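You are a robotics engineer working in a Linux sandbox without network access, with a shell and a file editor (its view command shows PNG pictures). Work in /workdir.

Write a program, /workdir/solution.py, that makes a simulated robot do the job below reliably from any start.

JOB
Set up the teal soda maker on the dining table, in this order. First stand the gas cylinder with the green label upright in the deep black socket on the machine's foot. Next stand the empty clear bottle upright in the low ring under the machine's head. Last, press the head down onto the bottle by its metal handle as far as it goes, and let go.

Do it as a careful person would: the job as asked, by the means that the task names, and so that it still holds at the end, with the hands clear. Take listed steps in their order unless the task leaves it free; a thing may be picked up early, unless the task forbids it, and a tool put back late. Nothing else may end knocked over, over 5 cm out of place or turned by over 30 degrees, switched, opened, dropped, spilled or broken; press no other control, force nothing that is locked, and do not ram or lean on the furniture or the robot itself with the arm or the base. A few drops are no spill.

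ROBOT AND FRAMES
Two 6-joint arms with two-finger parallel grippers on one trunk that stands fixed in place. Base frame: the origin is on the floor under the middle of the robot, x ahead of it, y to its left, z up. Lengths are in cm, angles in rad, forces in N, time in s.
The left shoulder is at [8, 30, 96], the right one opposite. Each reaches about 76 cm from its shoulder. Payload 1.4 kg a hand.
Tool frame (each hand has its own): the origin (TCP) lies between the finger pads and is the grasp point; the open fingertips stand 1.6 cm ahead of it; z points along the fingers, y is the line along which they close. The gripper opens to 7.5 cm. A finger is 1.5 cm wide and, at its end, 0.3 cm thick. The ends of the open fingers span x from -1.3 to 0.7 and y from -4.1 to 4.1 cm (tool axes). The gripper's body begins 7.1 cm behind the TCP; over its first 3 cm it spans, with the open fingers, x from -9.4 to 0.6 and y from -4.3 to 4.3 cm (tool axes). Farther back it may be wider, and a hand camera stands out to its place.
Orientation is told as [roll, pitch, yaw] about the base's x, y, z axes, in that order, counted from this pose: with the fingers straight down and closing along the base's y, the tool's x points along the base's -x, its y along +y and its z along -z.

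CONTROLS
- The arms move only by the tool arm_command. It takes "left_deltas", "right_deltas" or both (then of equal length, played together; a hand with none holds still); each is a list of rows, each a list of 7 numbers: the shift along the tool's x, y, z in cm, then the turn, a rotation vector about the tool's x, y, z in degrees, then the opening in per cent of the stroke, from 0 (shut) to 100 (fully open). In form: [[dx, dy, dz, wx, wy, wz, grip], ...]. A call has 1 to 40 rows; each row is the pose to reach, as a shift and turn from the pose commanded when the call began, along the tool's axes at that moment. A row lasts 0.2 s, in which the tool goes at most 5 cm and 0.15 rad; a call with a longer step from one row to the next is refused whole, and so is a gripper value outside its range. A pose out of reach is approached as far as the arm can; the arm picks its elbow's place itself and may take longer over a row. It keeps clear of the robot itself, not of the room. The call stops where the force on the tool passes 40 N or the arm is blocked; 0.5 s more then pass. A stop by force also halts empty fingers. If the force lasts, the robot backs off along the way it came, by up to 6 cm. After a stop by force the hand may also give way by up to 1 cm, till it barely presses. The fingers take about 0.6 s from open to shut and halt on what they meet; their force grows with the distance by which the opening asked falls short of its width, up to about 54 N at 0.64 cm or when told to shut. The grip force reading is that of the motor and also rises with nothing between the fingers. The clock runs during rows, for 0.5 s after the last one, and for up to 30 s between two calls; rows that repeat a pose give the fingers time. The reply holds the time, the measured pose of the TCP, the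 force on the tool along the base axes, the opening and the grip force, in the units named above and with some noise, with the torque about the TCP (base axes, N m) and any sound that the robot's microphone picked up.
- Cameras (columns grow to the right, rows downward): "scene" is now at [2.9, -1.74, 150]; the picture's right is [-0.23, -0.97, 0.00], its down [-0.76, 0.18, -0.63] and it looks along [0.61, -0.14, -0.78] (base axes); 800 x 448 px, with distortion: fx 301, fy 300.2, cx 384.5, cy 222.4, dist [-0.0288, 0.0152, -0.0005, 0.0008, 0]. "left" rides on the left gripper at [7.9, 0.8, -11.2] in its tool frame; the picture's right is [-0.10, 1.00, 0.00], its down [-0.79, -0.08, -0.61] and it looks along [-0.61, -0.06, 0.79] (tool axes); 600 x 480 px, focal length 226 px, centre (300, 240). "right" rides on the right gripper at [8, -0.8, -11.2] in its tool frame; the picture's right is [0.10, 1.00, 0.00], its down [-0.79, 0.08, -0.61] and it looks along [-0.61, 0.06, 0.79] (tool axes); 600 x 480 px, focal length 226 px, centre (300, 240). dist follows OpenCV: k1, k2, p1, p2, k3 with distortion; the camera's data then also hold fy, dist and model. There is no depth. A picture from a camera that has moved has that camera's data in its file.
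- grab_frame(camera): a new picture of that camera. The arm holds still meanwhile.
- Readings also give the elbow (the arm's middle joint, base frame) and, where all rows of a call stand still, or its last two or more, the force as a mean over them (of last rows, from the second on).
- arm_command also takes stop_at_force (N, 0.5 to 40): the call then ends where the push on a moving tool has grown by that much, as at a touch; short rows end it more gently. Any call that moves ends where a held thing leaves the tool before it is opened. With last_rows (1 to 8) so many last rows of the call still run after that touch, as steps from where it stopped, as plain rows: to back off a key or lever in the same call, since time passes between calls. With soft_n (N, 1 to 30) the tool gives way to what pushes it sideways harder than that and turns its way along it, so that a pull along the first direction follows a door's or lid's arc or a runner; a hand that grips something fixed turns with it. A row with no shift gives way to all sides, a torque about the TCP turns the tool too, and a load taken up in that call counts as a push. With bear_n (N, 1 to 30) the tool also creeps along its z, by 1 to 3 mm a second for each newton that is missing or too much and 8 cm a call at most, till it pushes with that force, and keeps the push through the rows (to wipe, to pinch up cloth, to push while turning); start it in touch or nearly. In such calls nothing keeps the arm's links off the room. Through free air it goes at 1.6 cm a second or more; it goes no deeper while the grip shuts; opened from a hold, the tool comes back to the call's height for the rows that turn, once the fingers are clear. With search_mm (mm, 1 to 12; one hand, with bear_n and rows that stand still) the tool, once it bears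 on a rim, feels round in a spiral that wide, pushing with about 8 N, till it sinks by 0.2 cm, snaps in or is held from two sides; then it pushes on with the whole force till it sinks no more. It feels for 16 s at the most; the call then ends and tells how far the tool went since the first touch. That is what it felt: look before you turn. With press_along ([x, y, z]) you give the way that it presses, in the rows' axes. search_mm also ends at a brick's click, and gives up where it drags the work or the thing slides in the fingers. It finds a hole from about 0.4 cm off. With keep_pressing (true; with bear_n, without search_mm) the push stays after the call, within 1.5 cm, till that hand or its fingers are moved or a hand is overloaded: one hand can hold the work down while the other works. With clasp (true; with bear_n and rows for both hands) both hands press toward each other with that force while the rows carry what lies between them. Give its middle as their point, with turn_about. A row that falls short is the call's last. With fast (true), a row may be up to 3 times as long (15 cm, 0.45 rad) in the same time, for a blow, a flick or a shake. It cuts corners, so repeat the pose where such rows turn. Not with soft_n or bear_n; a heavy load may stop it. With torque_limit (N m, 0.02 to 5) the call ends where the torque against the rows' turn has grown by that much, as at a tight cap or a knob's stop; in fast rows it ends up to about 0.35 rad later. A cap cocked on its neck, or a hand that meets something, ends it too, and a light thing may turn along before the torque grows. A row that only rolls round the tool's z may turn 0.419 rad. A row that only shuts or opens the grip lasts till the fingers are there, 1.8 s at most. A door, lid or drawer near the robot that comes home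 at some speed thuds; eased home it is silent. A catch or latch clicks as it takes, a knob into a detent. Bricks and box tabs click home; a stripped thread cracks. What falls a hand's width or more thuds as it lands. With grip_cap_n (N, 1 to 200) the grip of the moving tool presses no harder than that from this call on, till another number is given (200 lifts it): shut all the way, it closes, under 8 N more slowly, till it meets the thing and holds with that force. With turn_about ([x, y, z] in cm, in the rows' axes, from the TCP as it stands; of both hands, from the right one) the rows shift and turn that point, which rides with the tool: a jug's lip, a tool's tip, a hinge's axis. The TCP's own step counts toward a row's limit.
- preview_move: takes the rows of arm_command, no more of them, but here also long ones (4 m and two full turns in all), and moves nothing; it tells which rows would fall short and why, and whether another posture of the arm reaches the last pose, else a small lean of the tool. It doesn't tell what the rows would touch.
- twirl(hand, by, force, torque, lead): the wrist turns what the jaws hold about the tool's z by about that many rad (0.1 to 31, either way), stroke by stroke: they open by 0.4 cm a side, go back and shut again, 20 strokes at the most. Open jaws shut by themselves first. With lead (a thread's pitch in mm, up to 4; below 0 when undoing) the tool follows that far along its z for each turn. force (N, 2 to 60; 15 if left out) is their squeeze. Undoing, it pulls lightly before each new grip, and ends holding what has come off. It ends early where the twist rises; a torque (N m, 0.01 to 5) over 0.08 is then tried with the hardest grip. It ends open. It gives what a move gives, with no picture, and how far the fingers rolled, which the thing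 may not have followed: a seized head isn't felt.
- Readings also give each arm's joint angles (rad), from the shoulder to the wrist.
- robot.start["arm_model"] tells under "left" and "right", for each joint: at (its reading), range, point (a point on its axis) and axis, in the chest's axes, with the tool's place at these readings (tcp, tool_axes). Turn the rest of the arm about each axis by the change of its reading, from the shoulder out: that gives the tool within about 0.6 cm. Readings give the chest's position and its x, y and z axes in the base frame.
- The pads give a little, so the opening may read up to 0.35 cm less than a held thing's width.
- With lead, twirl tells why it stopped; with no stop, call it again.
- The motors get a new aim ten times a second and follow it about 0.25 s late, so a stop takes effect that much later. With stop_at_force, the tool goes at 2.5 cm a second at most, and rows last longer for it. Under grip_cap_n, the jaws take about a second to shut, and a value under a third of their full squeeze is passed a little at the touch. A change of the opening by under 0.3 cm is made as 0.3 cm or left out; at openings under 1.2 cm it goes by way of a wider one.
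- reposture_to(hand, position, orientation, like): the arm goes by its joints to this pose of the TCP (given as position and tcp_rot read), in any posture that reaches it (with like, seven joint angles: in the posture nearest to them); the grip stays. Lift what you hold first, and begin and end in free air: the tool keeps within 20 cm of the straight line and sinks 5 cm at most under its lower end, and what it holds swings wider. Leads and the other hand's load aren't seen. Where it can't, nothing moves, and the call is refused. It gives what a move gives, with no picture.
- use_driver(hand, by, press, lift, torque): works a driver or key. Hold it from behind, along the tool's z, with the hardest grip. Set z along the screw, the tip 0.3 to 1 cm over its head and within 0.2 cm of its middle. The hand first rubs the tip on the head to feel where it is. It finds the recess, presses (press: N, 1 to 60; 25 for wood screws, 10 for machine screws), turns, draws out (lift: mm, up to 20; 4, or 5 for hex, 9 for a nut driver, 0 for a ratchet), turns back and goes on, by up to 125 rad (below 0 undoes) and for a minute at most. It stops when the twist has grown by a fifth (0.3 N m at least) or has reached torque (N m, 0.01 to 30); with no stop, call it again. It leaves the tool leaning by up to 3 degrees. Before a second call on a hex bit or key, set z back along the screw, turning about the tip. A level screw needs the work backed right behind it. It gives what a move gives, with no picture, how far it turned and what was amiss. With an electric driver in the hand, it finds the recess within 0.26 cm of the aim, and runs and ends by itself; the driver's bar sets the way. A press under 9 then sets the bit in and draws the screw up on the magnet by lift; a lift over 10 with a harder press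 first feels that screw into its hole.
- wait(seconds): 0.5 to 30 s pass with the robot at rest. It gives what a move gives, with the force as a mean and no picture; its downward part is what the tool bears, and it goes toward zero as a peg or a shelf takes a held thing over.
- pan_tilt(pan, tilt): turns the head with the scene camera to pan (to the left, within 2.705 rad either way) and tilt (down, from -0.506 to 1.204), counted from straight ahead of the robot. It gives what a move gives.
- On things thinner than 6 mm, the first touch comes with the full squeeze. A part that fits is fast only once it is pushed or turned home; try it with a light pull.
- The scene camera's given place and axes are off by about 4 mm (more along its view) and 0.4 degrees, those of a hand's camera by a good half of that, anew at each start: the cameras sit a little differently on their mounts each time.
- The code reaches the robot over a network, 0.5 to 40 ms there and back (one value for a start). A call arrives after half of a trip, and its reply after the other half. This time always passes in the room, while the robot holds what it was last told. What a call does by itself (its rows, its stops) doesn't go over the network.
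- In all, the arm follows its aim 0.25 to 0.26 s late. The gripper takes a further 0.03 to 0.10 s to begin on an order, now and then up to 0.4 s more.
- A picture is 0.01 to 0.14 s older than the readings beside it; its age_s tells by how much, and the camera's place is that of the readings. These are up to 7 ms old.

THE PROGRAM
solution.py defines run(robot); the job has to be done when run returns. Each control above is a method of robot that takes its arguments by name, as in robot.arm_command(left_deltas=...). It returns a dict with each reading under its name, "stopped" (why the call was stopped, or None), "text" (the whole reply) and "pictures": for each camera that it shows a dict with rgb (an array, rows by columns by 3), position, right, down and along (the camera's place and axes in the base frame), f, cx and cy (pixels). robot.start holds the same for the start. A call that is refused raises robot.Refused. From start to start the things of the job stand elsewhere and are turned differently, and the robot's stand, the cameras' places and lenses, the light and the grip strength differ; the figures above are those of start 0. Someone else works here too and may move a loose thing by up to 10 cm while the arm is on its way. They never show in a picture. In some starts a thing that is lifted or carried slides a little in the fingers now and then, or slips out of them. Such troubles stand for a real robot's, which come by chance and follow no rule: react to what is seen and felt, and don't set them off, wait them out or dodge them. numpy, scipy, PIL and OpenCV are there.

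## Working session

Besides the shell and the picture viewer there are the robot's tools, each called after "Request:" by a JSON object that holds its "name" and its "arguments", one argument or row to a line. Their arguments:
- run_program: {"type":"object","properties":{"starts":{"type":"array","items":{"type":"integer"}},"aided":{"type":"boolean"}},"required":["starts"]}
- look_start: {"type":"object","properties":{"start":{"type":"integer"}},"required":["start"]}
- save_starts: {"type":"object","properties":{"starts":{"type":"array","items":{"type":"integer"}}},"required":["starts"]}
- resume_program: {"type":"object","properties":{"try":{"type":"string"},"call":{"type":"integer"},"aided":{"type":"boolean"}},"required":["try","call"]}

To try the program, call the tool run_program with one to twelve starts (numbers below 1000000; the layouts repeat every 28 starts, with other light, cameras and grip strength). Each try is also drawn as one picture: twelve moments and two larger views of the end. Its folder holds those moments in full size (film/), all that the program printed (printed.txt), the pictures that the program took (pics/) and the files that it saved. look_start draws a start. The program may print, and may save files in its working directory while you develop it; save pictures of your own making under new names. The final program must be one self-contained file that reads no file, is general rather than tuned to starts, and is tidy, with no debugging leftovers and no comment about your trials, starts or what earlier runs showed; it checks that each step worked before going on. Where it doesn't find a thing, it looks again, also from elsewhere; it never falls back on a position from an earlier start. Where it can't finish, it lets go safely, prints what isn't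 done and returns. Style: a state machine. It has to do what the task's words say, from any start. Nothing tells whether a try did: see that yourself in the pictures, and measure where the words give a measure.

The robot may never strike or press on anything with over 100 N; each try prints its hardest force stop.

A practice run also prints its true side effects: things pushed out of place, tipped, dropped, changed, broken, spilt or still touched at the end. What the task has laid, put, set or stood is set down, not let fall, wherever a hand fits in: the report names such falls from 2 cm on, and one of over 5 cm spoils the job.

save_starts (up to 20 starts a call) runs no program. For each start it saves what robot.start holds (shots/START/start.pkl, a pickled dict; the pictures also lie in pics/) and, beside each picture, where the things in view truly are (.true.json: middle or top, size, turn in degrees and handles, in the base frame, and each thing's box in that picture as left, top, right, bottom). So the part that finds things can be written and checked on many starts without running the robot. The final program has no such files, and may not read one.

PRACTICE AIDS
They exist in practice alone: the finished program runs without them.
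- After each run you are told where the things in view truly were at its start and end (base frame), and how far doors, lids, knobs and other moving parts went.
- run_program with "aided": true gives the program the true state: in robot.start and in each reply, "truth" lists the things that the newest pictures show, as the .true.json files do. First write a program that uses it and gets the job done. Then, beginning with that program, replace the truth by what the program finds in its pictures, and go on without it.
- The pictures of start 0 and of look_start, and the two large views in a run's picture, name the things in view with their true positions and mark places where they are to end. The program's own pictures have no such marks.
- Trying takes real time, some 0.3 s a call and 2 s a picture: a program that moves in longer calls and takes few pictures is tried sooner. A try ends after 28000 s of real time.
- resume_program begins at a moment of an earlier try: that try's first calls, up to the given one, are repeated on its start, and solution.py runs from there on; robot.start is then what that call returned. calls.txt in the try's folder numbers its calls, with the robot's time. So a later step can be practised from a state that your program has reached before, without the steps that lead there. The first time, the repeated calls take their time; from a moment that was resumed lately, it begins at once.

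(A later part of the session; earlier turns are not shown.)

```bash
cd /workdir && python3 -c "
import json,pickle,glob
for s in list(range(29))+[43]:
    t={}
    for c in ('scene','left','right'):
        for x in json.load(open(f'shots/{s}/pics/000_{c}.true.json'))['things']: t[x['name']]=x
    d=pickle.load(open(f'shots/{s}/start.pkl','rb'))
    print(s,'M',t['soda maker']['centre'][:2],t['soda maker']['yaw'],'C',t.get('gas cylinder',{}).get('centre'),'B',t.get('soda bottle',{}).get('centre'),d['left_position'],d['right_position'],d['pictures']['scene']['f'],[k for k in t if not k.startswith(('soda','gas','dining'))])
"
python3 -c "
import cv2,numpy as np,json
ims=[]
for s in (15,12,10,43):
    im=cv2.imread(f'/workdir/shots/{s}/pics/000_scene.png')
    t={x['name']:x for x in json.load(open(f'/workdir/shots/{s}/pics/000_scene.true.json'))['things']}
    b=t['soda maker']['box']; cx=(b[0]+b[2])//2+20; cy=(b[1]+b[3])//2+20
    ims.append(cv2.resize(cv2.getRectSubPix(im,(200,340),(cx,cy)),None,fx=2.5,fy=2.5,interpolation=cv2.INTER_CUBIC))
cv2.imwrite('/tmp/z.png',np.hstack(ims))
"
```

```text
0 M [53.0, 1.0] 180.0 C [71.9, -13.0, 88.5] B [30.4, -4.6, 88.5] [39.31, 30.2, 88.91] [39.66, -30.27, 88.42] 301.0 []
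1 M [53.0, -4.0] 180.0 C [71.9, -18.0, 88.5] B [31.8, -18.8, 88.5] [39.8, 30.36, 88.47] [39.62, -30.1, 88.42] 302.7 ['ballpoint pen']
2 M [58.0, 6.0] 180.0 C [76.9, -8.0, 88.5] B [35.4, -15.9, 88.5] [39.63, 30.16, 88.48] [39.81, -30.29, 88.4] 311.6 []
3 M [58.0, 1.0] 180.0 C [76.9, -13.0, 88.5] B [29.3, -9.3, 88.5] [39.91, 30.28, 88.57] [39.75, -29.97, 88.45] 288.1 []
4 M [53.0, 1.0] 180.0 C [71.9, -13.0, 88.5] B [30.7, -7.7, 88.5] [39.34, 29.95, 88.76] [39.67, -29.73, 88.41] 377.8 []
5 M [58.0, 1.0] 180.0 C [76.9, -13.0, 88.5] B [30.0, -9.3, 88.5] [39.58, 30.32, 88.53] [39.89, -29.94, 88.44] 344.3 []
6 M [58.0, -4.0] 180.0 C [76.9, -18.0, 88.5] B [34.5, -12.0, 88.5] [39.75, 30.29, 88.48] [39.71, -30.07, 88.42] 334.1 []
7 M [58.0, 6.0] 180.0 C [76.9, -8.0, 88.5] B [31.4, -12.7, 88.5] [39.77, 29.93, 88.55] [39.84, -30.22, 88.43] 324.8 []
8 M [58.0, 1.0] 180.0 C [76.9, -13.0, 88.5] B [33.9, -0.8, 88.5] [39.73, 30.12, 88.52] [39.63, -29.96, 88.46] 360.2 []
9 M [53.0, 1.0] 180.0 C [71.9, -13.0, 88.5] B [27.3, -10.5, 88.5] [39.79, 29.78, 88.53] [39.68, -30.13, 88.43] 339.3 []
10 M [58.0, 1.0] 180.0 C [76.9, -13.0, 88.5] B [32.6, -7.5, 88.5] [39.79, 30.29, 88.48] [39.67, -29.96, 88.42] 392.3 []
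11 M [53.0, -4.0] 180.0 C [71.9, -18.0, 88.5] B [28.3, -9.8, 88.5] [39.65, 29.89, 88.54] [39.77, -29.93, 88.41] 277.9 ['ballpoint pen']
12 M [58.0, 6.0] 180.0 C [76.9, -8.0, 88.5] B [30.7, -6.1, 88.5] [39.8, 30.31, 88.54] [39.67, -30.09, 88.42] 362.6 []
13 M [63.0, -4.0] 180.0 C [81.9, -18.0, 88.5] B [37.8, -11.9, 88.5] [39.32, 30.33, 89.13] [40.04, -29.97, 89.01] 388.7 []
14 M [58.0, 1.0] 180.0 C [76.9, -13.0, 88.5] B [36.0, -10.4, 88.5] [39.66, 30.03, 88.45] [39.74, -30.08, 88.34] 383.7 []
15 M [62.9, 9.2] 135.0 C [66.4, -14.1, 88.5] B [41.1, 26.4, 88.5] [50.12, 30.02, 89.14] [39.77, -30.32, 88.43] 333.9 ['ballpoint pen', 'fizz key']
16 M [53.0, -4.0] 180.0 C [71.9, -18.0, 88.5] B [24.8, -20.0, 88.5] [39.25, 30.1, 89.1] [39.87, -30.07, 88.32] 378.4 ['ballpoint pen']
17 M [58.0, 1.0] 180.0 C [76.9, -13.0, 88.5] B [30.0, -8.9, 88.5] [39.78, 30.09, 88.52] [39.64, -30.0, 88.43] 372.7 []
18 M [58.0, 6.0] 180.0 C [76.9, -8.0, 88.5] B [30.5, -13.1, 88.5] [39.83, 30.06, 88.54] [39.66, -29.95, 88.44] 277.8 []
19 M [58.0, -4.0] 180.0 C [76.9, -18.0, 88.5] B [34.4, -14.5, 88.5] [39.29, 30.28, 88.88] [39.71, -29.96, 88.43] 378.5 []
20 M [58.0, 6.0] 180.0 C [76.9, -8.0, 88.5] B [30.0, -10.3, 88.5] [39.75, 30.15, 88.53] [39.76, -30.11, 88.42] 311.7 []
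21 M [58.0, 1.0] 180.0 C [76.9, -13.0, 88.5] B [36.6, -5.0, 88.5] [39.52, 30.18, 88.68] [39.81, -30.13, 88.42] 316.2 []
22 M [58.0, 6.0] 180.0 C [76.9, -8.0, 88.5] B [36.9, -10.0, 88.5] [39.77, 29.88, 88.53] [39.71, -29.95, 88.43] 370.4 []
23 M [58.0, 1.0] 180.0 C [76.9, -13.0, 88.5] B [37.0, -11.0, 88.5] [39.7, 30.35, 88.53] [39.64, -29.95, 88.43] 363.0 []
24 M [58.0, 1.0] 180.0 C [76.9, -13.0, 88.5] B [30.1, -16.8, 88.5] [39.37, 30.28, 88.74] [39.9, -30.31, 88.43] 349.6 []
25 M [58.0, 6.0] 180.0 C [76.9, -8.0, 88.5] B [32.3, -10.7, 88.5] [39.61, 29.92, 88.53] [39.81, -29.93, 88.43] 385.5 []
26 M [58.0, -4.0] 180.0 C [76.9, -18.0, 88.5] B [35.4, -5.9, 88.5] [39.61, 30.06, 88.52] [39.29, -29.94, 88.4] 296.4 []
27 M [58.0, 1.0] 180.0 C [76.9, -13.0, 88.5] B [36.5, -0.3, 88.5] [39.67, 29.85, 88.55] [39.72, -29.97, 88.47] 375.6 []
28 M [53.0, 1.0] 180.0 C [71.9, -13.0, 88.5] B [30.4, -4.6, 88.5] [39.31, 30.34, 88.97] [39.6, -29.94, 88.43] 311.6 []
43 M [62.9, 9.2] 135.0 C [66.4, -14.1, 88.5] B [41.1, 26.4, 88.5] [49.72, 29.92, 88.86] [39.74, -30.31, 88.43] 301.7 ['ballpoint pen']
```

View /tmp/z.png

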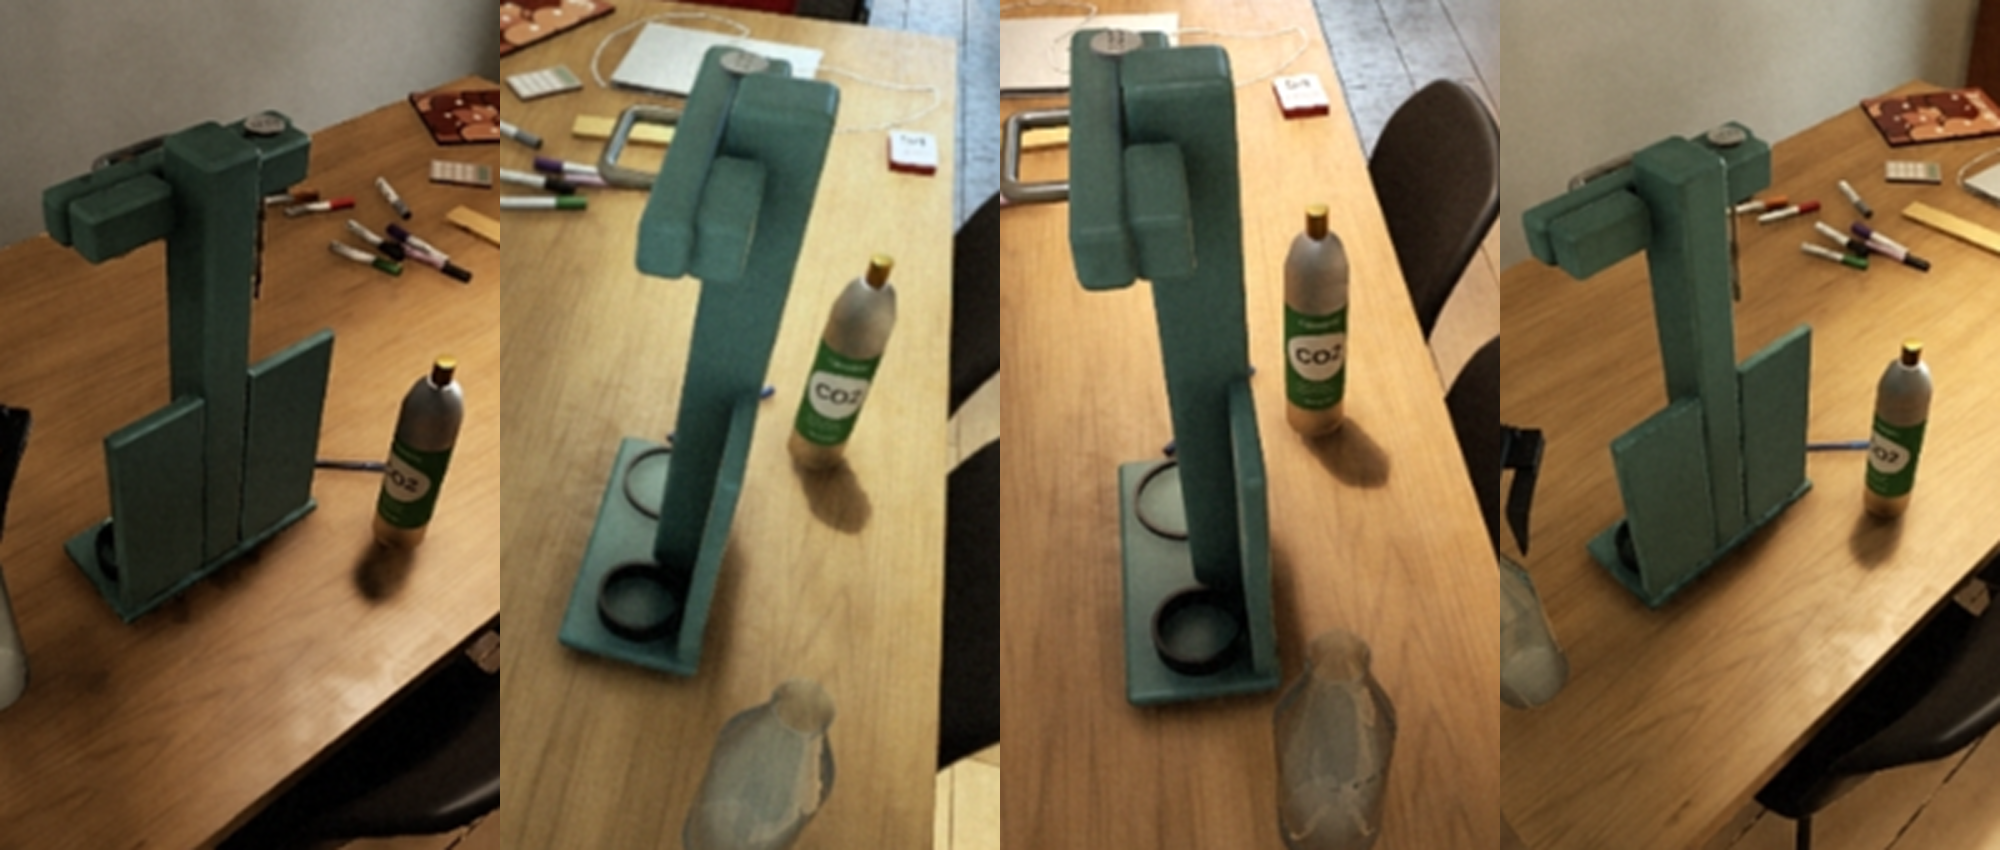

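View /workdir/shots/15/pics/000_scene.png

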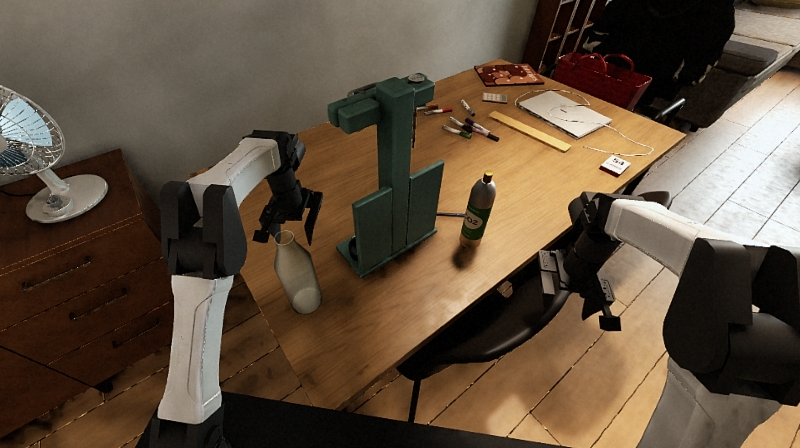

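```bash
mkdir -p /workdir/dev && cd /workdir/dev && cat > kin.py <<'EOF'
import math
import numpy as np
import cv2
from scipy.spatial.transform import Rotation

UP = np.array([0.0, 0.0, 1.0])
FINGERS_DOWN = np.diag([-1.0, 1.0, -1.0])


def unit(v):
    v = np.asarray(v, float)
    return v / (np.linalg.norm(v, axis=-1, keepdims=True) + 1e-12)


def rot(v):
    """Rotation matrix of a rotation vector."""
    return cv2.Rodrigues(np.asarray(v, float))[0]


def rotvec(R):
    return Rotation.from_matrix(R).as_rotvec()


def rot_x(a):
    c, s = math.cos(a), math.sin(a)
    return np.array([[1, 0, 0], [0, c, -s], [0, s, c]])


def rot_y(a):
    c, s = math.cos(a), math.sin(a)
    return np.array([[c, 0, s], [0, 1, 0], [-s, 0, c]])


def rot_z(a):
    c, s = math.cos(a), math.sin(a)
    return np.array([[c, -s, 0], [s, c, 0], [0, 0, 1]])


def tool_axes(heading, dip, roll=0.0):
    """Tool axes with the fingers along a compass heading, dipped below the level."""
    return rot_z(heading) @ rot_y(dip - math.pi / 2) @ FINGERS_DOWN @ rot_z(roll)


def from_rpy(rpy):
    return rot_z(rpy[2]) @ rot_y(rpy[1]) @ rot_x(rpy[0]) @ FINGERS_DOWN


def poe(m, q):
    R=np.eye(3); t=np.zeros(3); pts=[];ax=[]
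    for i in range(7):
        p=np.array(m['point'][i]); a=np.array(m['axis'][i])
        pts.append(R@p+t); ax.append(R@a)
        if np.linalg.norm(a)<.5: continue
        Ri=rot(unit(a)*(q[i]-m['at'][i]))
        t=t+R@(p-Ri@p); R=R@Ri
    return R@np.array(m['tcp'])+t, R@np.array(m['tool_axes']).T, np.array(pts), np.array(ax)
EOF
python3 -c "
from kin import *
import pickle
np.set_printoptions(precision=3,suppress=True)
for s in (0,5,15):
  d=pickle.load(open(f'../shots/{s}/start.pkl','rb'))
  for h in ('left','right'):
    p,R,pts,ax=poe(d['arm_model'][h],[0,0,0,math.pi/2,0,math.pi/2,0])
    print(h,p,R.ravel());
    if s==0: print(np.hstack([pts,ax]))
    else: print(pts[3:].ravel())
"
```

```text
left [56.535 29.998 27.988] [-0.  0.  1.  0.  1. -0. -1. -0. -0.]
[[ 6.    30.    -4.09   0.     0.    -1.   ]
 [ 8.    29.996  0.     0.     1.     0.   ]
 [ 8.    29.996  0.     0.     0.     0.   ]
 [ 8.001 29.994 26.399  0.     1.    -0.   ]
 [32.505 29.997 32.397  0.     1.     0.   ]
 [39.899 30.    36.344  0.     0.     1.   ]
 [43.427 30.003 32.394 -1.     0.     0.   ]]
right [ 56.538 -29.999  28.004] [ 0.  0.  1.  0.  1. -0. -1.  0.  0.]
[[  6.    -30.     -4.09    0.      0.      1.   ]
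 [  8.    -30.001   0.     -0.      1.      0.   ]
 [  8.    -30.001   0.      0.      0.      0.   ]
 [  7.999 -29.995  26.404  -0.      1.     -0.   ]
 [ 32.501 -30.001  32.406  -0.      1.     -0.   ]
 [ 39.905 -30.002  36.358   0.      0.     -1.   ]
 [ 43.431 -30.003  32.403   1.     -0.      0.   ]]
left [56.524 29.998 27.997] [ 0.  0.  1.  0.  1. -0. -1.  0.  0.]
[ 7.997 29.994 26.399 32.501 30.    32.399 39.9   30.002 36.35  43.432
 30.003 32.4  ]
right [ 56.532 -29.997  27.993] [-0.  0.  1.  0.  1. -0. -1.  0. -0.]
[  7.997 -29.999  26.399  32.504 -29.999  32.399  39.903 -30.002  36.347
  43.434 -29.998  32.392]
left [56.519 30.002 27.995] [-0. -0.  1. -0.  1.  0. -1. -0. -0.]
[ 7.999 29.996 26.405 32.495 29.993 32.393 39.891 29.998 36.35  43.419
 29.999 32.396]
right [ 56.529 -30.002  28.001] [ 0. -0.  1. -0.  1.  0. -1. -0.  0.]
[  7.995 -29.995  26.399  32.5   -30.001  32.403  39.901 -30.002  36.354
  43.43  -30.003  32.404]
```

```bash
cd /workdir/dev && cat >> kin.py <<'EOF'


def to_rpy(R):
    M = R @ FINGERS_DOWN
    return Rotation.from_matrix(M).as_euler("xyz")


UPPER, FORE, WRIST = 26.4, (24.5, 6.0), 7.4
HAND = np.array([16.63, 0.0, -4.4])
LEVEL = tool_axes(0.0, 0.0)
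LIM = np.array([[-2.58, 2.58], [-1.53589, 2.05949], [0.03491, 3.05433], [-1.53589, 1.53589], [-1.53589, 1.53589], [-2.05949, 2.05949]])


def hub(side):
    return np.array([6.0, 30.0 if side == "left" else -30.0, 96.0])


def fk(side, q):
    Z = rot_z(q[0])
    sh = hub(side) + Z @ [2.0, 0, 0]
    el = sh + Z @ rot_y(q[1]) @ [0, 0, UPPER]
    a = q[1] + q[2] - math.pi / 2
    w1 = el + Z @ rot_y(a) @ [FORE[0], 0, FORE[1]]
    A = Z @ rot_y(a + q[3])
    w2 = w1 + A[:, 0] * WRIST
    B = A @ rot_z(q[4]) @ rot_x(q[5])
    return w2 + B @ HAND, B @ LEVEL, np.array([sh, el, w1, w2])


def ik(side, p, R):
    B = R @ LEVEL.T
    w = np.asarray(p) - B @ HAND - hub(side)
    yaw = math.atan2(w[1], w[0])
    M = rot_z(-yaw) @ B
    q4 = math.asin(max(-1, min(1, M[1, 0])))
    th = math.atan2(-M[2, 0], M[0, 0])
    q5 = math.atan2(-M[1, 2], M[1, 1])
    r = math.hypot(w[0], w[1]) - 2.0 - WRIST * math.cos(th)
    z = w[2] + WRIST * math.sin(th)
    d, L = math.hypot(r, z), math.hypot(*FORE)
    if d >= UPPER + L or d < 5:
        return None
    bend = math.acos((d * d - UPPER ** 2 - L * L) / (2 * UPPER * L))
    q1 = math.atan2(r, z) - math.atan2(L * math.sin(bend), UPPER + L * math.cos(bend))
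    q2 = bend + math.atan2(FORE[1], FORE[0])
    q3 = th - (q1 + q2 - math.pi / 2)
    return np.array([yaw, q1, q2, q3, q4, q5])


def margin(q):
    return -9 if q is None else min((q-LIM[:,0]).min(), (LIM[:,1]-q).min())


def to_reading(side, q):
    s = -1 if side == "left" else 1
    return [s * q[0], q[1], 0.0, q[2], q[3], math.pi / 2 - s * q[4], s * q[5]]


def from_reading(side, j):
    s = -1 if side == "left" else 1
    return np.array([s * j[0], j[1], j[3], j[4], s * (math.pi / 2 - j[5]), s * j[6]])
EOF
python3 -c "
from kin import *
import pickle
np.set_printoptions(precision=3,suppress=True)
d=pickle.load(open(f'../shots/0/start.pkl','rb'))
for h in ('left','right'):
    q=np.array([.4,.7,1.2,-.4,.6,-.8])
    p,R,pts,ax=poe(d['arm_model'][h],to_reading(h,q))
    p2,R2,_=fk(h,q)
    print(p+[0,0,96]-p2,np.abs(R-R2).max(),ik(h,p2,R2))
    print(fk(h,from_reading(h,d[h+'_joint angles']))[0],d[h+'_position'])
r=math.radians
for p,hd,dp in [((55,18,100),-60,30),((55,20,112),-70,10),((55,14,92),-60,45),((62,14,92),-55,50),((44,14,92),-60,55),((62,16,104),-60,10),((38,12,100),-40,30)]:
    q=ik('left',p,tool_axes(r(hd),r(dp))); print(p,hd,dp,q,margin(q))
for p,hd,dp in [((62,-18,98),20,30),((58,-22,92),30,45),((34,-16,106),70,40),((33,-20,96),80,50),((52,-14,105),60,25)]:
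    q=ik('right',p,tool_axes(r(hd),r(dp))); print(p,hd,dp,q,margin(q))
"
```

```text
[ 0.004  0.001 -0.01 ] 0.00010455688373867122 [ 0.4  0.7  1.2 -0.4  0.6 -0.8]
[39.361 30.209 88.945] [39.31, 30.2, 88.91]
[ 0.009  0.005 -0.   ] 6.270840037978648e-05 [ 0.4  0.7  1.2 -0.4  0.6 -0.8]
[ 39.666 -30.277  88.397] [39.66, -30.27, 88.42]
(55, 18, 100) -60 30 [-0.033  0.423  1.488  0.49  -0.826  0.676] 0.710034226907873
(55, 20, 112) -70 10 [ 0.107  0.429  1.239  0.536 -1.273  0.612] 0.2628395686067897
(55, 14, 92) -60 45 [-0.188  0.59   1.416  0.558 -0.565  0.687] 0.9709166179801461
(62, 14, 92) -55 50 [-0.191  0.979  0.705  0.915 -0.463  0.638] 0.6211281893809193
(44, 14, 92) -60 55 [-0.301  0.268  1.813  0.586 -0.4    0.649] 0.9501498135797404
(62, 16, 104) -60 10 [-0.01   0.576  1.414 -0.085 -1.012  0.286] 0.5238068750784939
(38, 12, 100) -40 30 [-0.421 -0.316  2.333  0.094 -0.239  0.141] 0.7212006453992723
(62, -18, 98) 20 30 [ 0.174  0.481  1.551  0.069  0.151 -0.088] 1.3844478409117211
(58, -22, 92) 30 45 [ 0.082  0.528  1.541  0.337  0.307 -0.322] 1.1985666328793236
(34, -16, 106) 70 40 [ 0.188 -0.214  1.842  0.966  0.718 -0.823] 0.5703607230048355
(33, -20, 96) 80 50 [ 0.108 -0.106  2.055  0.962  0.665 -1.208] 0.5735209297474106
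(52, -14, 105) 60 25 [ 0.115  0.254  1.596  0.385  0.815 -0.517] 0.7210680828472985
```

```bash
cd /workdir/dev && cat > ex1.py <<'EOF'

import pickle
def run(robot):
    r=math.radians
    log=[]
    def show(x,side):
        print('   ',x['time_s'],x['stopped'],x[side+'_position'],x[side+'_tcp_rot'],x[side+'_contact_force'],x[side+'_grip_width'],list(x['pictures']))
    def go(side,p,hd,dp):
        R=tool_axes(r(hd),r(dp)); q=ik(side,p,R)
        print('go',side,p,np.round(to_rpy(R),3))
        try:
            x=robot.reposture_to(hand=side,position=[float(v) for v in p],orientation=[float(v) for v in to_rpy(R)],like=[float(v) for v in to_reading(side,q)])
        except robot.Refused as e:
            print('refused',e); return
        show(x,side)
        x=robot.grab_frame(camera=side); log.append(x)
        return x
    x=robot.pan_tilt(pan=0.0,tilt=0.9); print(x['text'],list(x['pictures']))
    x=robot.grab_frame(camera='scene'); log.append(x); print(x['text'],x.keys())
    for p,hd,dp in [((48,28,100),-60,30),((55,18,100),-60,30),((55,20,112),-70,10),((55,22,122),-60,35),((62,16,104),-60,10),((62,14,92),-55,50),((55,14,92),-60,45),((44,14,92),-60,55),((38,12,100),-40,30),((30,12,104),-80,50)]:
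        go('left',p,hd,dp)
    log.append(robot.grab_frame(camera='scene'))
    x=robot.arm_command(left_deltas=[[0,0,-1,0,0,0,100],[0,0,-2,0,0,0,100]]); print(x['text'],list(x['pictures']))
    x=robot.preview_move(left_deltas=[[0,0,-1,0,0,0,100],[0,0,-2,0,0,0,100]]); print(x)
    for p,hd,dp in [((58,-22,92),30,45),((62,-18,98),20,30),((52,-16,105),60,25),((34,-18,106),70,40),((33,-20,96),80,50)]:
        go('right',p,hd,dp)
    log.append(robot.grab_frame(camera='scene'))
    pickle.dump(log,open('log.pkl','wb'))
EOF
cat kin.py ex1.py > ../solution.py
```

```text
(no output)
```

Request:
{"name": "run_program", "arguments": {
  "starts": [0],
  "aided": true
}}

```text
start 0: the program crashed; ended at 4 s after 8 calls; force stops 0; side effects: soda head was not taken as far as it goes; picture: runs/003_start0/film.png
truly, at the start (base frame, cm): gas cylinder middle [71.9, -13.0, 88.5], turned -90.0 degrees; gas cylinder bay top [44.8, 1.0, 78.2], turned 180.0 degrees; soda bottle middle [30.4, -4.6, 88.5], turned 96.0 degrees; soda bottle seat top [60.5, 1.0, 78.2], turned 180.0 degrees; soda maker head middle [52.7, 1.8, 118.7], slid to 0.09 (shut 0.0, open 13.1); soda maker middle [53.0, 1.0, 99.7], turned 180.0 degrees; dining chair middle [62.0, -15.0, 42.4], turned 180.0 degrees
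truly, at the end (base frame, cm): gas cylinder middle [71.9, -13.0, 88.5], turned -90.0 degrees; gas cylinder bay top [44.8, 1.0, 78.2], turned 180.0 degrees; soda bottle middle [30.4, -4.6, 88.5], turned 96.0 degrees; soda maker head middle [52.7, 1.8, 118.7], slid to 0.09 (shut 0.0, open 13.1); fizz key middle [60.5, 1.4, 121.0], slid to -0.0 (shut 0.0, open 0.3); soda maker middle [53.0, 1.0, 99.7], turned 180.0 degrees; dining chair middle [62.0, -15.0, 42.4], turned 180.0 degrees
truly, parts that move: soda maker head slides from 0 (shut) to 131 (open) mm: 0.9 at the start, 0.9 to 0.9 on the way, 0.9 at the end; fizz key slides from 0 (shut) to 3 (open) mm: -0 at the start, -0 to -0 on the way, -0 at the end
time_s: 1.2
left_position: [39.31, 30.22, 88.91]
left_tcp_rot: [0.007, 0.017, -0.004]
left_contact_force: [-0.1, -0.3, -0.4]
left_wrist_torque: [-0.01, 0.0, -0.02]
left_grip_width: 7.5
left_finger_force: 0.1
left_joint angles: [-0.002, 0.464, 0.0, 1.616, 1.077, 1.578, -0.005]
left_elbow: [19.81, 29.99, 119.6]
right_position: [39.66, -30.29, 88.42]
right_tcp_rot: [-0.005, 0.001, 0.0]
right_contact_force: [-0.9, -0.6, 0.0]
right_wrist_torque: [0.0, -0.04, -0.02]
right_grip_width: 7.5
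right_finger_force: 0.0
right_joint angles: [-0.005, 0.468, 0.0, 1.63, 1.045, 1.576, -0.005]
right_elbow: [19.89, -30.11, 119.59]
chest position: [-0.0, 0.01, 96.01]
chest axes: [[1.0, 0.0, 0.0], [0.0, 1.0, 0.0], [0.0, 0.0, 1.0]]
head pan, tilt: [-0.002, 0.901] []
taken dict_keys(['stopped', 'text', 'taken', 'truth', 'pictures'])
go left (48, 28, 100) [ 0.    -1.047 -1.047]
    2.3 None [48.15, 28.06, 99.72] [-0.01, -1.036, -1.031] [1.7, -0.3, -1.5] 7.5 []
go left (55, 18, 100) [ 0.    -1.047 -1.047]
    3.3 None [54.71, 17.98, 100.15] [-0.012, -1.049, -1.042] [3.4, 1.1, 1.5] 7.5 []
go left (55, 20, 112) [-0.    -1.396 -1.222]
    4.2 None [54.98, 20.03, 112.09] [0.024, -1.391, -1.239] [0.8, 0.6, 1.1] 7.5 []
go left (55, 22, 122) [ 0.    -0.96  -1.047]
Traceback (most recent call last):
  File "solution.py", line 138, in run
    go('left',p,hd,dp)
    ~~^^^^^^^^^^^^^^^^
  File "solution.py", line 129, in go
    x=robot.reposture_to(hand=side,position=[float(v) for v in p],orientation=[float(v) for v in to_rpy(R)],like=[float(v) for v in to_reading(side,q)])
                                                                                                                                    ~~~~~~~~~~^^^^^^^^
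  File "solution.py", line 112, in to_reading
    return [s * q[0], q[1], 0.0, q[2], q[3], math.pi / 2 - s * q[4], s * q[5]]
                ~^^^
TypeError: 'NoneType' object is not subscriptable
```

```bash
cd /workdir/dev && sed -i 's/((55,22,122),-60,35)/((52,22,119),-55,10)/' ex1.py && sed -i "s/        print('go',side,p,np.round(to_rpy(R),3))/        print('go',side,p,np.round(to_rpy(R),3))\n        if q is None: return/" ex1.py && sed -i "s/print(x\['text'\],list(x\['pictures'\]))/print(list(x['pictures']),x.keys())/" ex1.py && cat kin.py ex1.py > ../solution.py; ls -R ../runs | head -50
```

```text
../runs:
003_start0

../runs/003_start0:
calls.txt
film
film.png
pics
printed.txt
solution.py

../runs/003_start0/film:
00_0s.png
01_0s.png
02_0s.png
03_1s.png
04_1s.png
05_1s.png
06_1s.png
07_1s.png
08_1s.png
09_4s.png
10_4s.png
11_4s.png

../runs/003_start0/pics:
000_left.json
000_left.png
000_right.json
000_right.png
000_scene.json
000_scene.png
002_scene.json
002_scene.png
004_left.json
004_left.png
006_left.json
006_left.png
008_left.json
008_left.png
```

Request:
{"name": "run_program", "arguments": {
  "starts": [0],
  "aided": true
}}

```text
start 0: the program ran to its end; ended at 18 s after 36 calls; force stops 0; side effects: soda head was not taken as far as it goes; picture: runs/004_start0/film.png
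truly, at the start (base frame, cm): gas cylinder middle [71.9, -13.0, 88.5], turned -90.0 degrees; gas cylinder bay top [44.8, 1.0, 78.2], turned 180.0 degrees; soda bottle middle [30.4, -4.6, 88.5], turned 96.0 degrees; soda bottle seat top [60.5, 1.0, 78.2], turned 180.0 degrees; soda maker head middle [52.7, 1.8, 118.7], slid to 0.09 (shut 0.0, open 13.1); soda maker middle [53.0, 1.0, 99.7], turned 180.0 degrees; dining chair middle [62.0, -15.0, 42.4], turned 180.0 degrees
truly, at the end (base frame, cm): gas cylinder middle [71.9, -13.0, 88.5], turned -90.0 degrees; gas cylinder bay top [44.8, 1.0, 78.2], turned 180.0 degrees; soda bottle middle [30.4, -4.6, 88.5], turned 96.0 degrees; soda bottle seat top [60.5, 1.0, 78.2], turned 180.0 degrees; soda maker head middle [52.7, 1.8, 118.7], slid to 0.09 (shut 0.0, open 13.1); soda maker middle [53.0, 1.0, 99.7], turned 180.0 degrees; fizz key middle [60.5, 1.4, 121.0], slid to -0.0 (shut 0.0, open 0.3)
truly, parts that move: soda maker head slides from 0 (shut) to 131 (open) mm: 0.9 at the start, 0.9 to 0.9 on the way, 0.9 at the end; fizz key slides from 0 (shut) to 3 (open) mm: -0 at the start, -0 to -0 on the way, -0 at the end
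 11.94, 100.2] [0.011, -1.054, -0.707] [2.5, -1.6, 0.1] 7.5 []
go left (30, 12, 104) [-0.    -0.698 -1.396]
    12.0 None [30.02, 12.27, 103.78] [-0.004, -0.693, -1.381] [-0.8, 0.2, -2.6] 7.5 []
[] dict_keys(['stopped', 'text', 'time_s', 'left_position', 'left_tcp_rot', 'left_contact_force', 'left_wrist_torque', 'left_grip_width', 'left_finger_force', 'left_joint angles', 'left_elbow', 'right_position', 'right_tcp_rot', 'right_contact_force', 'right_wrist_torque', 'right_grip_width', 'right_finger_force', 'right_joint angles', 'right_elbow', "left joints allow a turn about the tool's z of", 'chest position', 'chest axes', 'head pan, tilt', 'truth', 'pictures'])
{'stopped': None, 'text': 'every row is in reach', 'every row is in reach': '', 'truth': [{'name': 'gas cylinder', 'centre': [71.9, -13.0, 88.5], 'size': [6.0, 6.0, 25.0], 'yaw': -90.0, 'tilt': 0, 'foot_top_z': [76.0, 101.0]}, {'name': 'gas cylinder bay', 'top': [44.8, 1.0, 78.2], 'size': [6.8, 6.8], 'yaw': 180.0}, {'name': 'soda bottle', 'centre': [30.4, -4.6, 88.5], 'size': [8.0, 7.8, 25.0], 'yaw': 96.0, 'tilt': 0, 'foot_top_z': [76.0, 101.0]}, {'name': 'soda bottle seat', 'top': [60.5, 1.0, 78.2], 'size': [8.8, 8.8], 'yaw': 180.0}, {'name': 'soda maker head', 'centre': [52.7, 1.8, 118.7], 'handles': [[52.5, 8.0, 118.8]], 'moves': 'slides', 'axis': [0.0, 0.0, -1.0], 'now': 0.09, 'shut_open': [0.0, 13.1]}, {'name': 'soda maker', 'centre': [53.0, 1.0, 99.7], 'size': [27.0, 13.0, 47.5], 'yaw': 180.0, 'tilt': 0, 'foot_top_z': [76.0, 123.5]}, {'name': 'fizz key', 'centre': [60.5, 1.4, 121.0], 'handles': [[60.5, 1.4, 121.2]], 'moves': 'slides', 'axis': [0.0, 0.0, -1.0], 'now': -0.0, 'shut_open': [0.0, 0.3]}, {'name': 'dining chair', 'centre': [62.0, -15.0, 42.4], 'size': [47.0, 56.1, 85.7], 'yaw': 180.0, 'tilt': 0, 'foot_top_z':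 [-0.4, 85.3]}], 'pictures': {}}
go right (58, -22, 92) [-0.    -0.785  0.524]
    14.0 None [57.9, -22.17, 92.31] [0.003, -0.784, 0.511] [-8.4, -0.5, -0.7] 7.5 []
go right (62, -18, 98) [-0.    -1.047  0.349]
    14.9 None [62.04, -18.02, 97.22] [0.004, -1.03, 0.351] [8.8, 0.6, 1.1] 7.5 []
go right (52, -16, 105) [ 0.    -1.134  1.047]
    15.9 None [52.19, -15.93, 105.02] [-0.005, -1.133, 1.049] [3.6, 0.6, 2.5] 7.5 []
go right (34, -18, 106) [ 0.    -0.873  1.222]
    17.0 None [34.23, -17.99, 106.41] [-0.012, -0.882, 1.229] [0.9, -0.2, 0.5] 7.5 []
go right (33, -20, 96) [ 0.    -0.698  1.396]
    17.9 None [33.09, -19.96, 96.36] [-0.004, -0.705, 1.398] [-0.2, 0.3, 2.5] 7.5 []
```

```bash
cd /workdir && ls runs/004_start0 runs/004_start0/pics/*.png | tr '\n' ' ' && cat > dev/mont.py <<'EOF'
import sys,cv2,numpy as np
def mont(ims,cols,out=None,scale=1.0,labels=None):
    h=max(i.shape[0] for i in ims); w=max(i.shape[1] for i in ims)
    L=[]
    for k,i in enumerate(ims):
        if i.ndim==2: i=cv2.cvtColor(i,cv2.COLOR_GRAY2BGR)
        a=np.zeros((h,w,3),np.uint8); a[:i.shape[0],:i.shape[1]]=i
        if scale!=1: a=cv2.resize(a,None,fx=scale,fy=scale,interpolation=cv2.INTER_AREA if scale<1 else cv2.INTER_CUBIC)
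        if labels: cv2.putText(a,str(labels[k]),(3,14),0,.5,(0,255,255),1,cv2.LINE_AA)
        L.append(a)
    while len(L)%cols: L.append(L[0]*0)
    m=np.vstack([np.hstack(L[i:i+cols]) for i in range(0,len(L),cols)])
    if out: cv2.imwrite(out,m)
    return m
if __name__=='__main__':
    fs=sys.argv[3:]
    mont([cv2.imread(f) for f in fs],int(sys.argv[1]),'/tmp/m.png',float(sys.argv[2]),[f.split('/')[-1] for f in fs])
EOF
python3 dev/mont.py 3 1 runs/004_start0/pics/0{06,08,10,12,14,16,18,20,22}_left.png
```

```text
runs/004_start0/pics/000_left.png runs/004_start0/pics/000_right.png runs/004_start0/pics/000_scene.png runs/004_start0/pics/002_scene.png runs/004_start0/pics/004_left.png runs/004_start0/pics/006_left.png runs/004_start0/pics/008_left.png runs/004_start0/pics/010_left.png runs/004_start0/pics/012_left.png runs/004_start0/pics/015_left.png runs/004_start0/pics/017_left.png runs/004_start0/pics/019_left.png runs/004_start0/pics/021_left.png runs/004_start0/pics/024_left.png runs/004_start0/pics/025_scene.png runs/004_start0/pics/029_right.png runs/004_start0/pics/031_right.png runs/004_start0/pics/033_right.png runs/004_start0/pics/035_right.png runs/004_start0/pics/038_right.png runs/004_start0/pics/039_scene.png  runs/004_start0: calls.txt film film.png log.pkl pics printed.txt solution.py [ WARN:0@0.042] global loadsave.cpp:275 findDecoder imread_('runs/004_start0/pics/014_left.png'): can't open/read file: check file path/integrity
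[ WARN:0@0.042] global loadsave.cpp:275 findDecoder imread_('runs/004_start0/pics/016_left.png'): can't open/read file: check file path/integrity
[ WARN:0@0.042] global loadsave.cpp:275 findDecoder imread_('runs/004_start0/pics/018_left.png'): can't open/read file: check file path/integrity
[ WARN:0@0.042] global loadsave.cpp:275 findDecoder imread_('runs/004_start0/pics/020_left.png'): can't open/read file: check file path/integrity
[ WARN:0@0.042] global loadsave.cpp:275 findDecoder imread_('runs/004_start0/pics/022_left.png'): can't open/read file: check file path/integrity
Traceback (most recent call last):
  File "/workdir/dev/mont.py", line 17, in <module>
    mont([cv2.imread(f) for f in fs],int(sys.argv[1]),'/tmp/m.png',float(sys.argv[2]),[f.split('/')[-1] for f in fs])
    ~~~~^^^^^^^^^^^^^^^^^^^^^^^^^^^^^^^^^^^^^^^^^^^^^^^^^^^^^^^^^^^^^^^^^^^^^^^^^^^^^^^^^^^^^^^^^^^^^^^^^^^^^^^^^^^^^
  File "/workdir/dev/mont.py", line 3, in mont
    h=max(i.shape[0] for i in ims); w=max(i.shape[1] for i in ims)
  File "/workdir/dev/mont.py", line 3, in <genexpr>
    h=max(i.shape[0] for i in ims); w=max(i.shape[1] for i in ims)
          ^^^^^^^
AttributeError: 'NoneType' object has no attribute 'shape'
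```

View /tmp/m.png

```text
The path /tmp/m.png does not exist. Please provide a valid path.
```

```bash
cd /workdir && python3 dev/mont.py 3 1 runs/004_start0/pics/0{06,08,10,12,15,19,24}_left.png runs/004_start0/pics/0{31,38}_right.png
```

```text
(no output)
```

View /tmp/m.png

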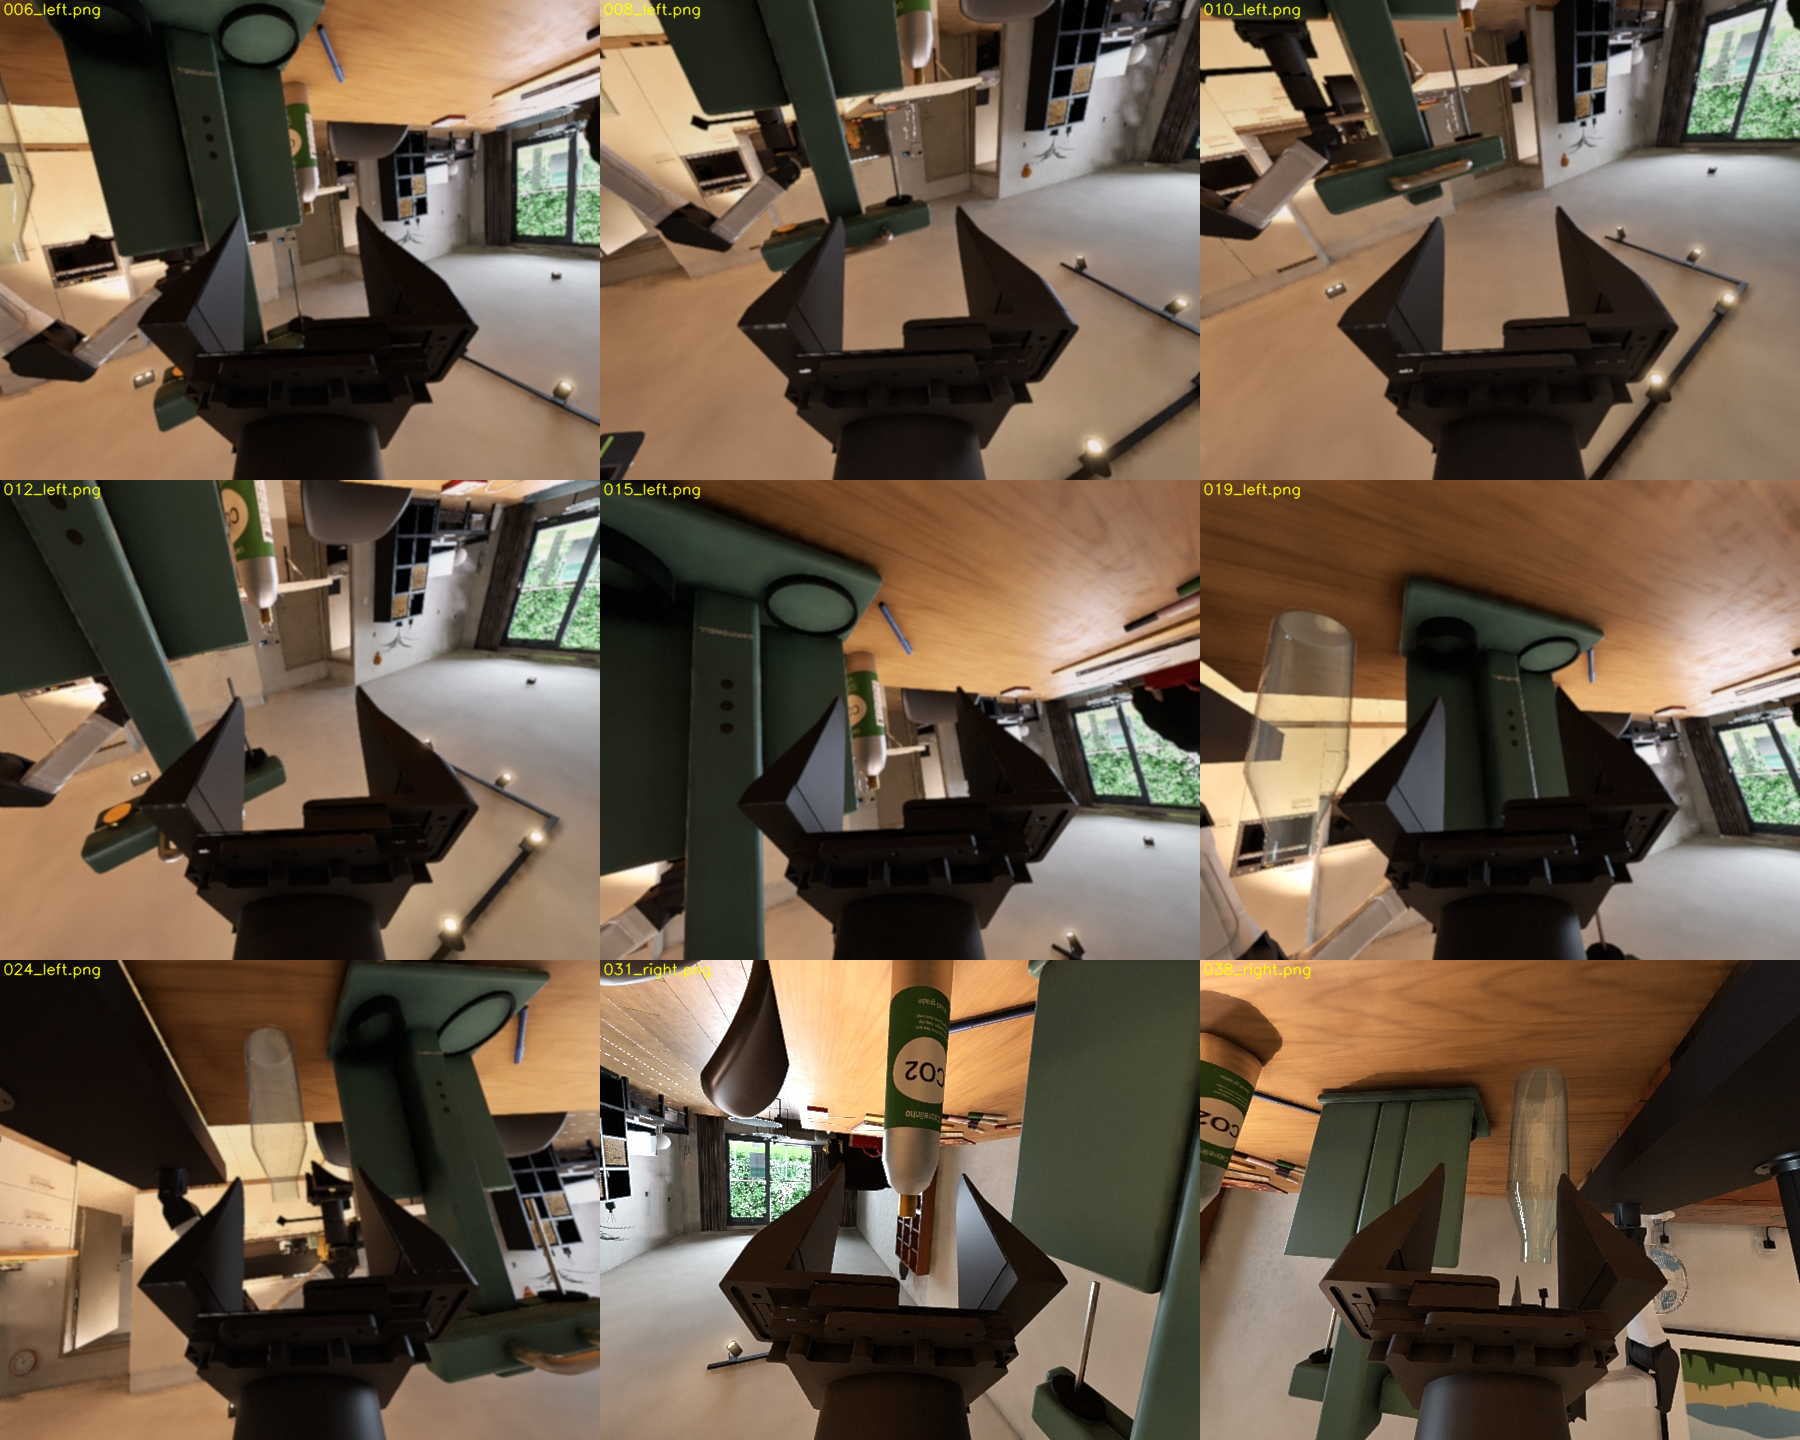

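```bash
cd /workdir/dev && cat > data.py <<'EOF'
import json,cv2,numpy as np,glob,math
def load(path):
    path=path.replace('.png','')
    d=json.load(open(path+'.json'))
    d['rgb']=cv2.imread(path+'.png')[:,:,::-1].copy()
    return d
def truth(s):
    t={}
    for c in ('left','right','scene'):
        for x in json.load(open(f'/workdir/shots/{s}/pics/000_{c}.true.json'))['things']: t[x['name']]=x
    return t
STARTS=list(range(29))+[43]
EOF
python3 -c "
from data import *
from mont import mont
ims=[]
for f in ['/workdir/shots/%d/pics/000_scene'%s for s in (0,12,15)]+['/workdir/runs/004_start0/pics/'+n for n in ('008_left','015_left','038_right')]:
    a=cv2.GaussianBlur(load(f)['rgb'].astype(np.float32),(0,0),.7)[:448,:600]
    R,G,B=a[...,0],a[...,1],a[...,2]
    t=(G-R)/(G+R+20)
    ims.append(cv2.applyColorMap(np.clip(128+t*400,0,255).astype(np.uint8),cv2.COLORMAP_TURBO))
mont(ims,3,'/tmp/m.png',.8)
a=[cv2.imread('/workdir/runs/004_start0/pics/'+n+'.png') for n in ('004_left','017_left','010_left','029_right')]
g=lambda i:(255*(i/255.)**.6).astype(np.uint8)
mont([g(a[0][0:260,120:420]),g(a[1][0:260,50:350]),g(a[2][0:260,50:350]),g(a[3][0:260,150:450])],2,'/tmp/z.png',2.6)
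"
```

```text
(no output)
```

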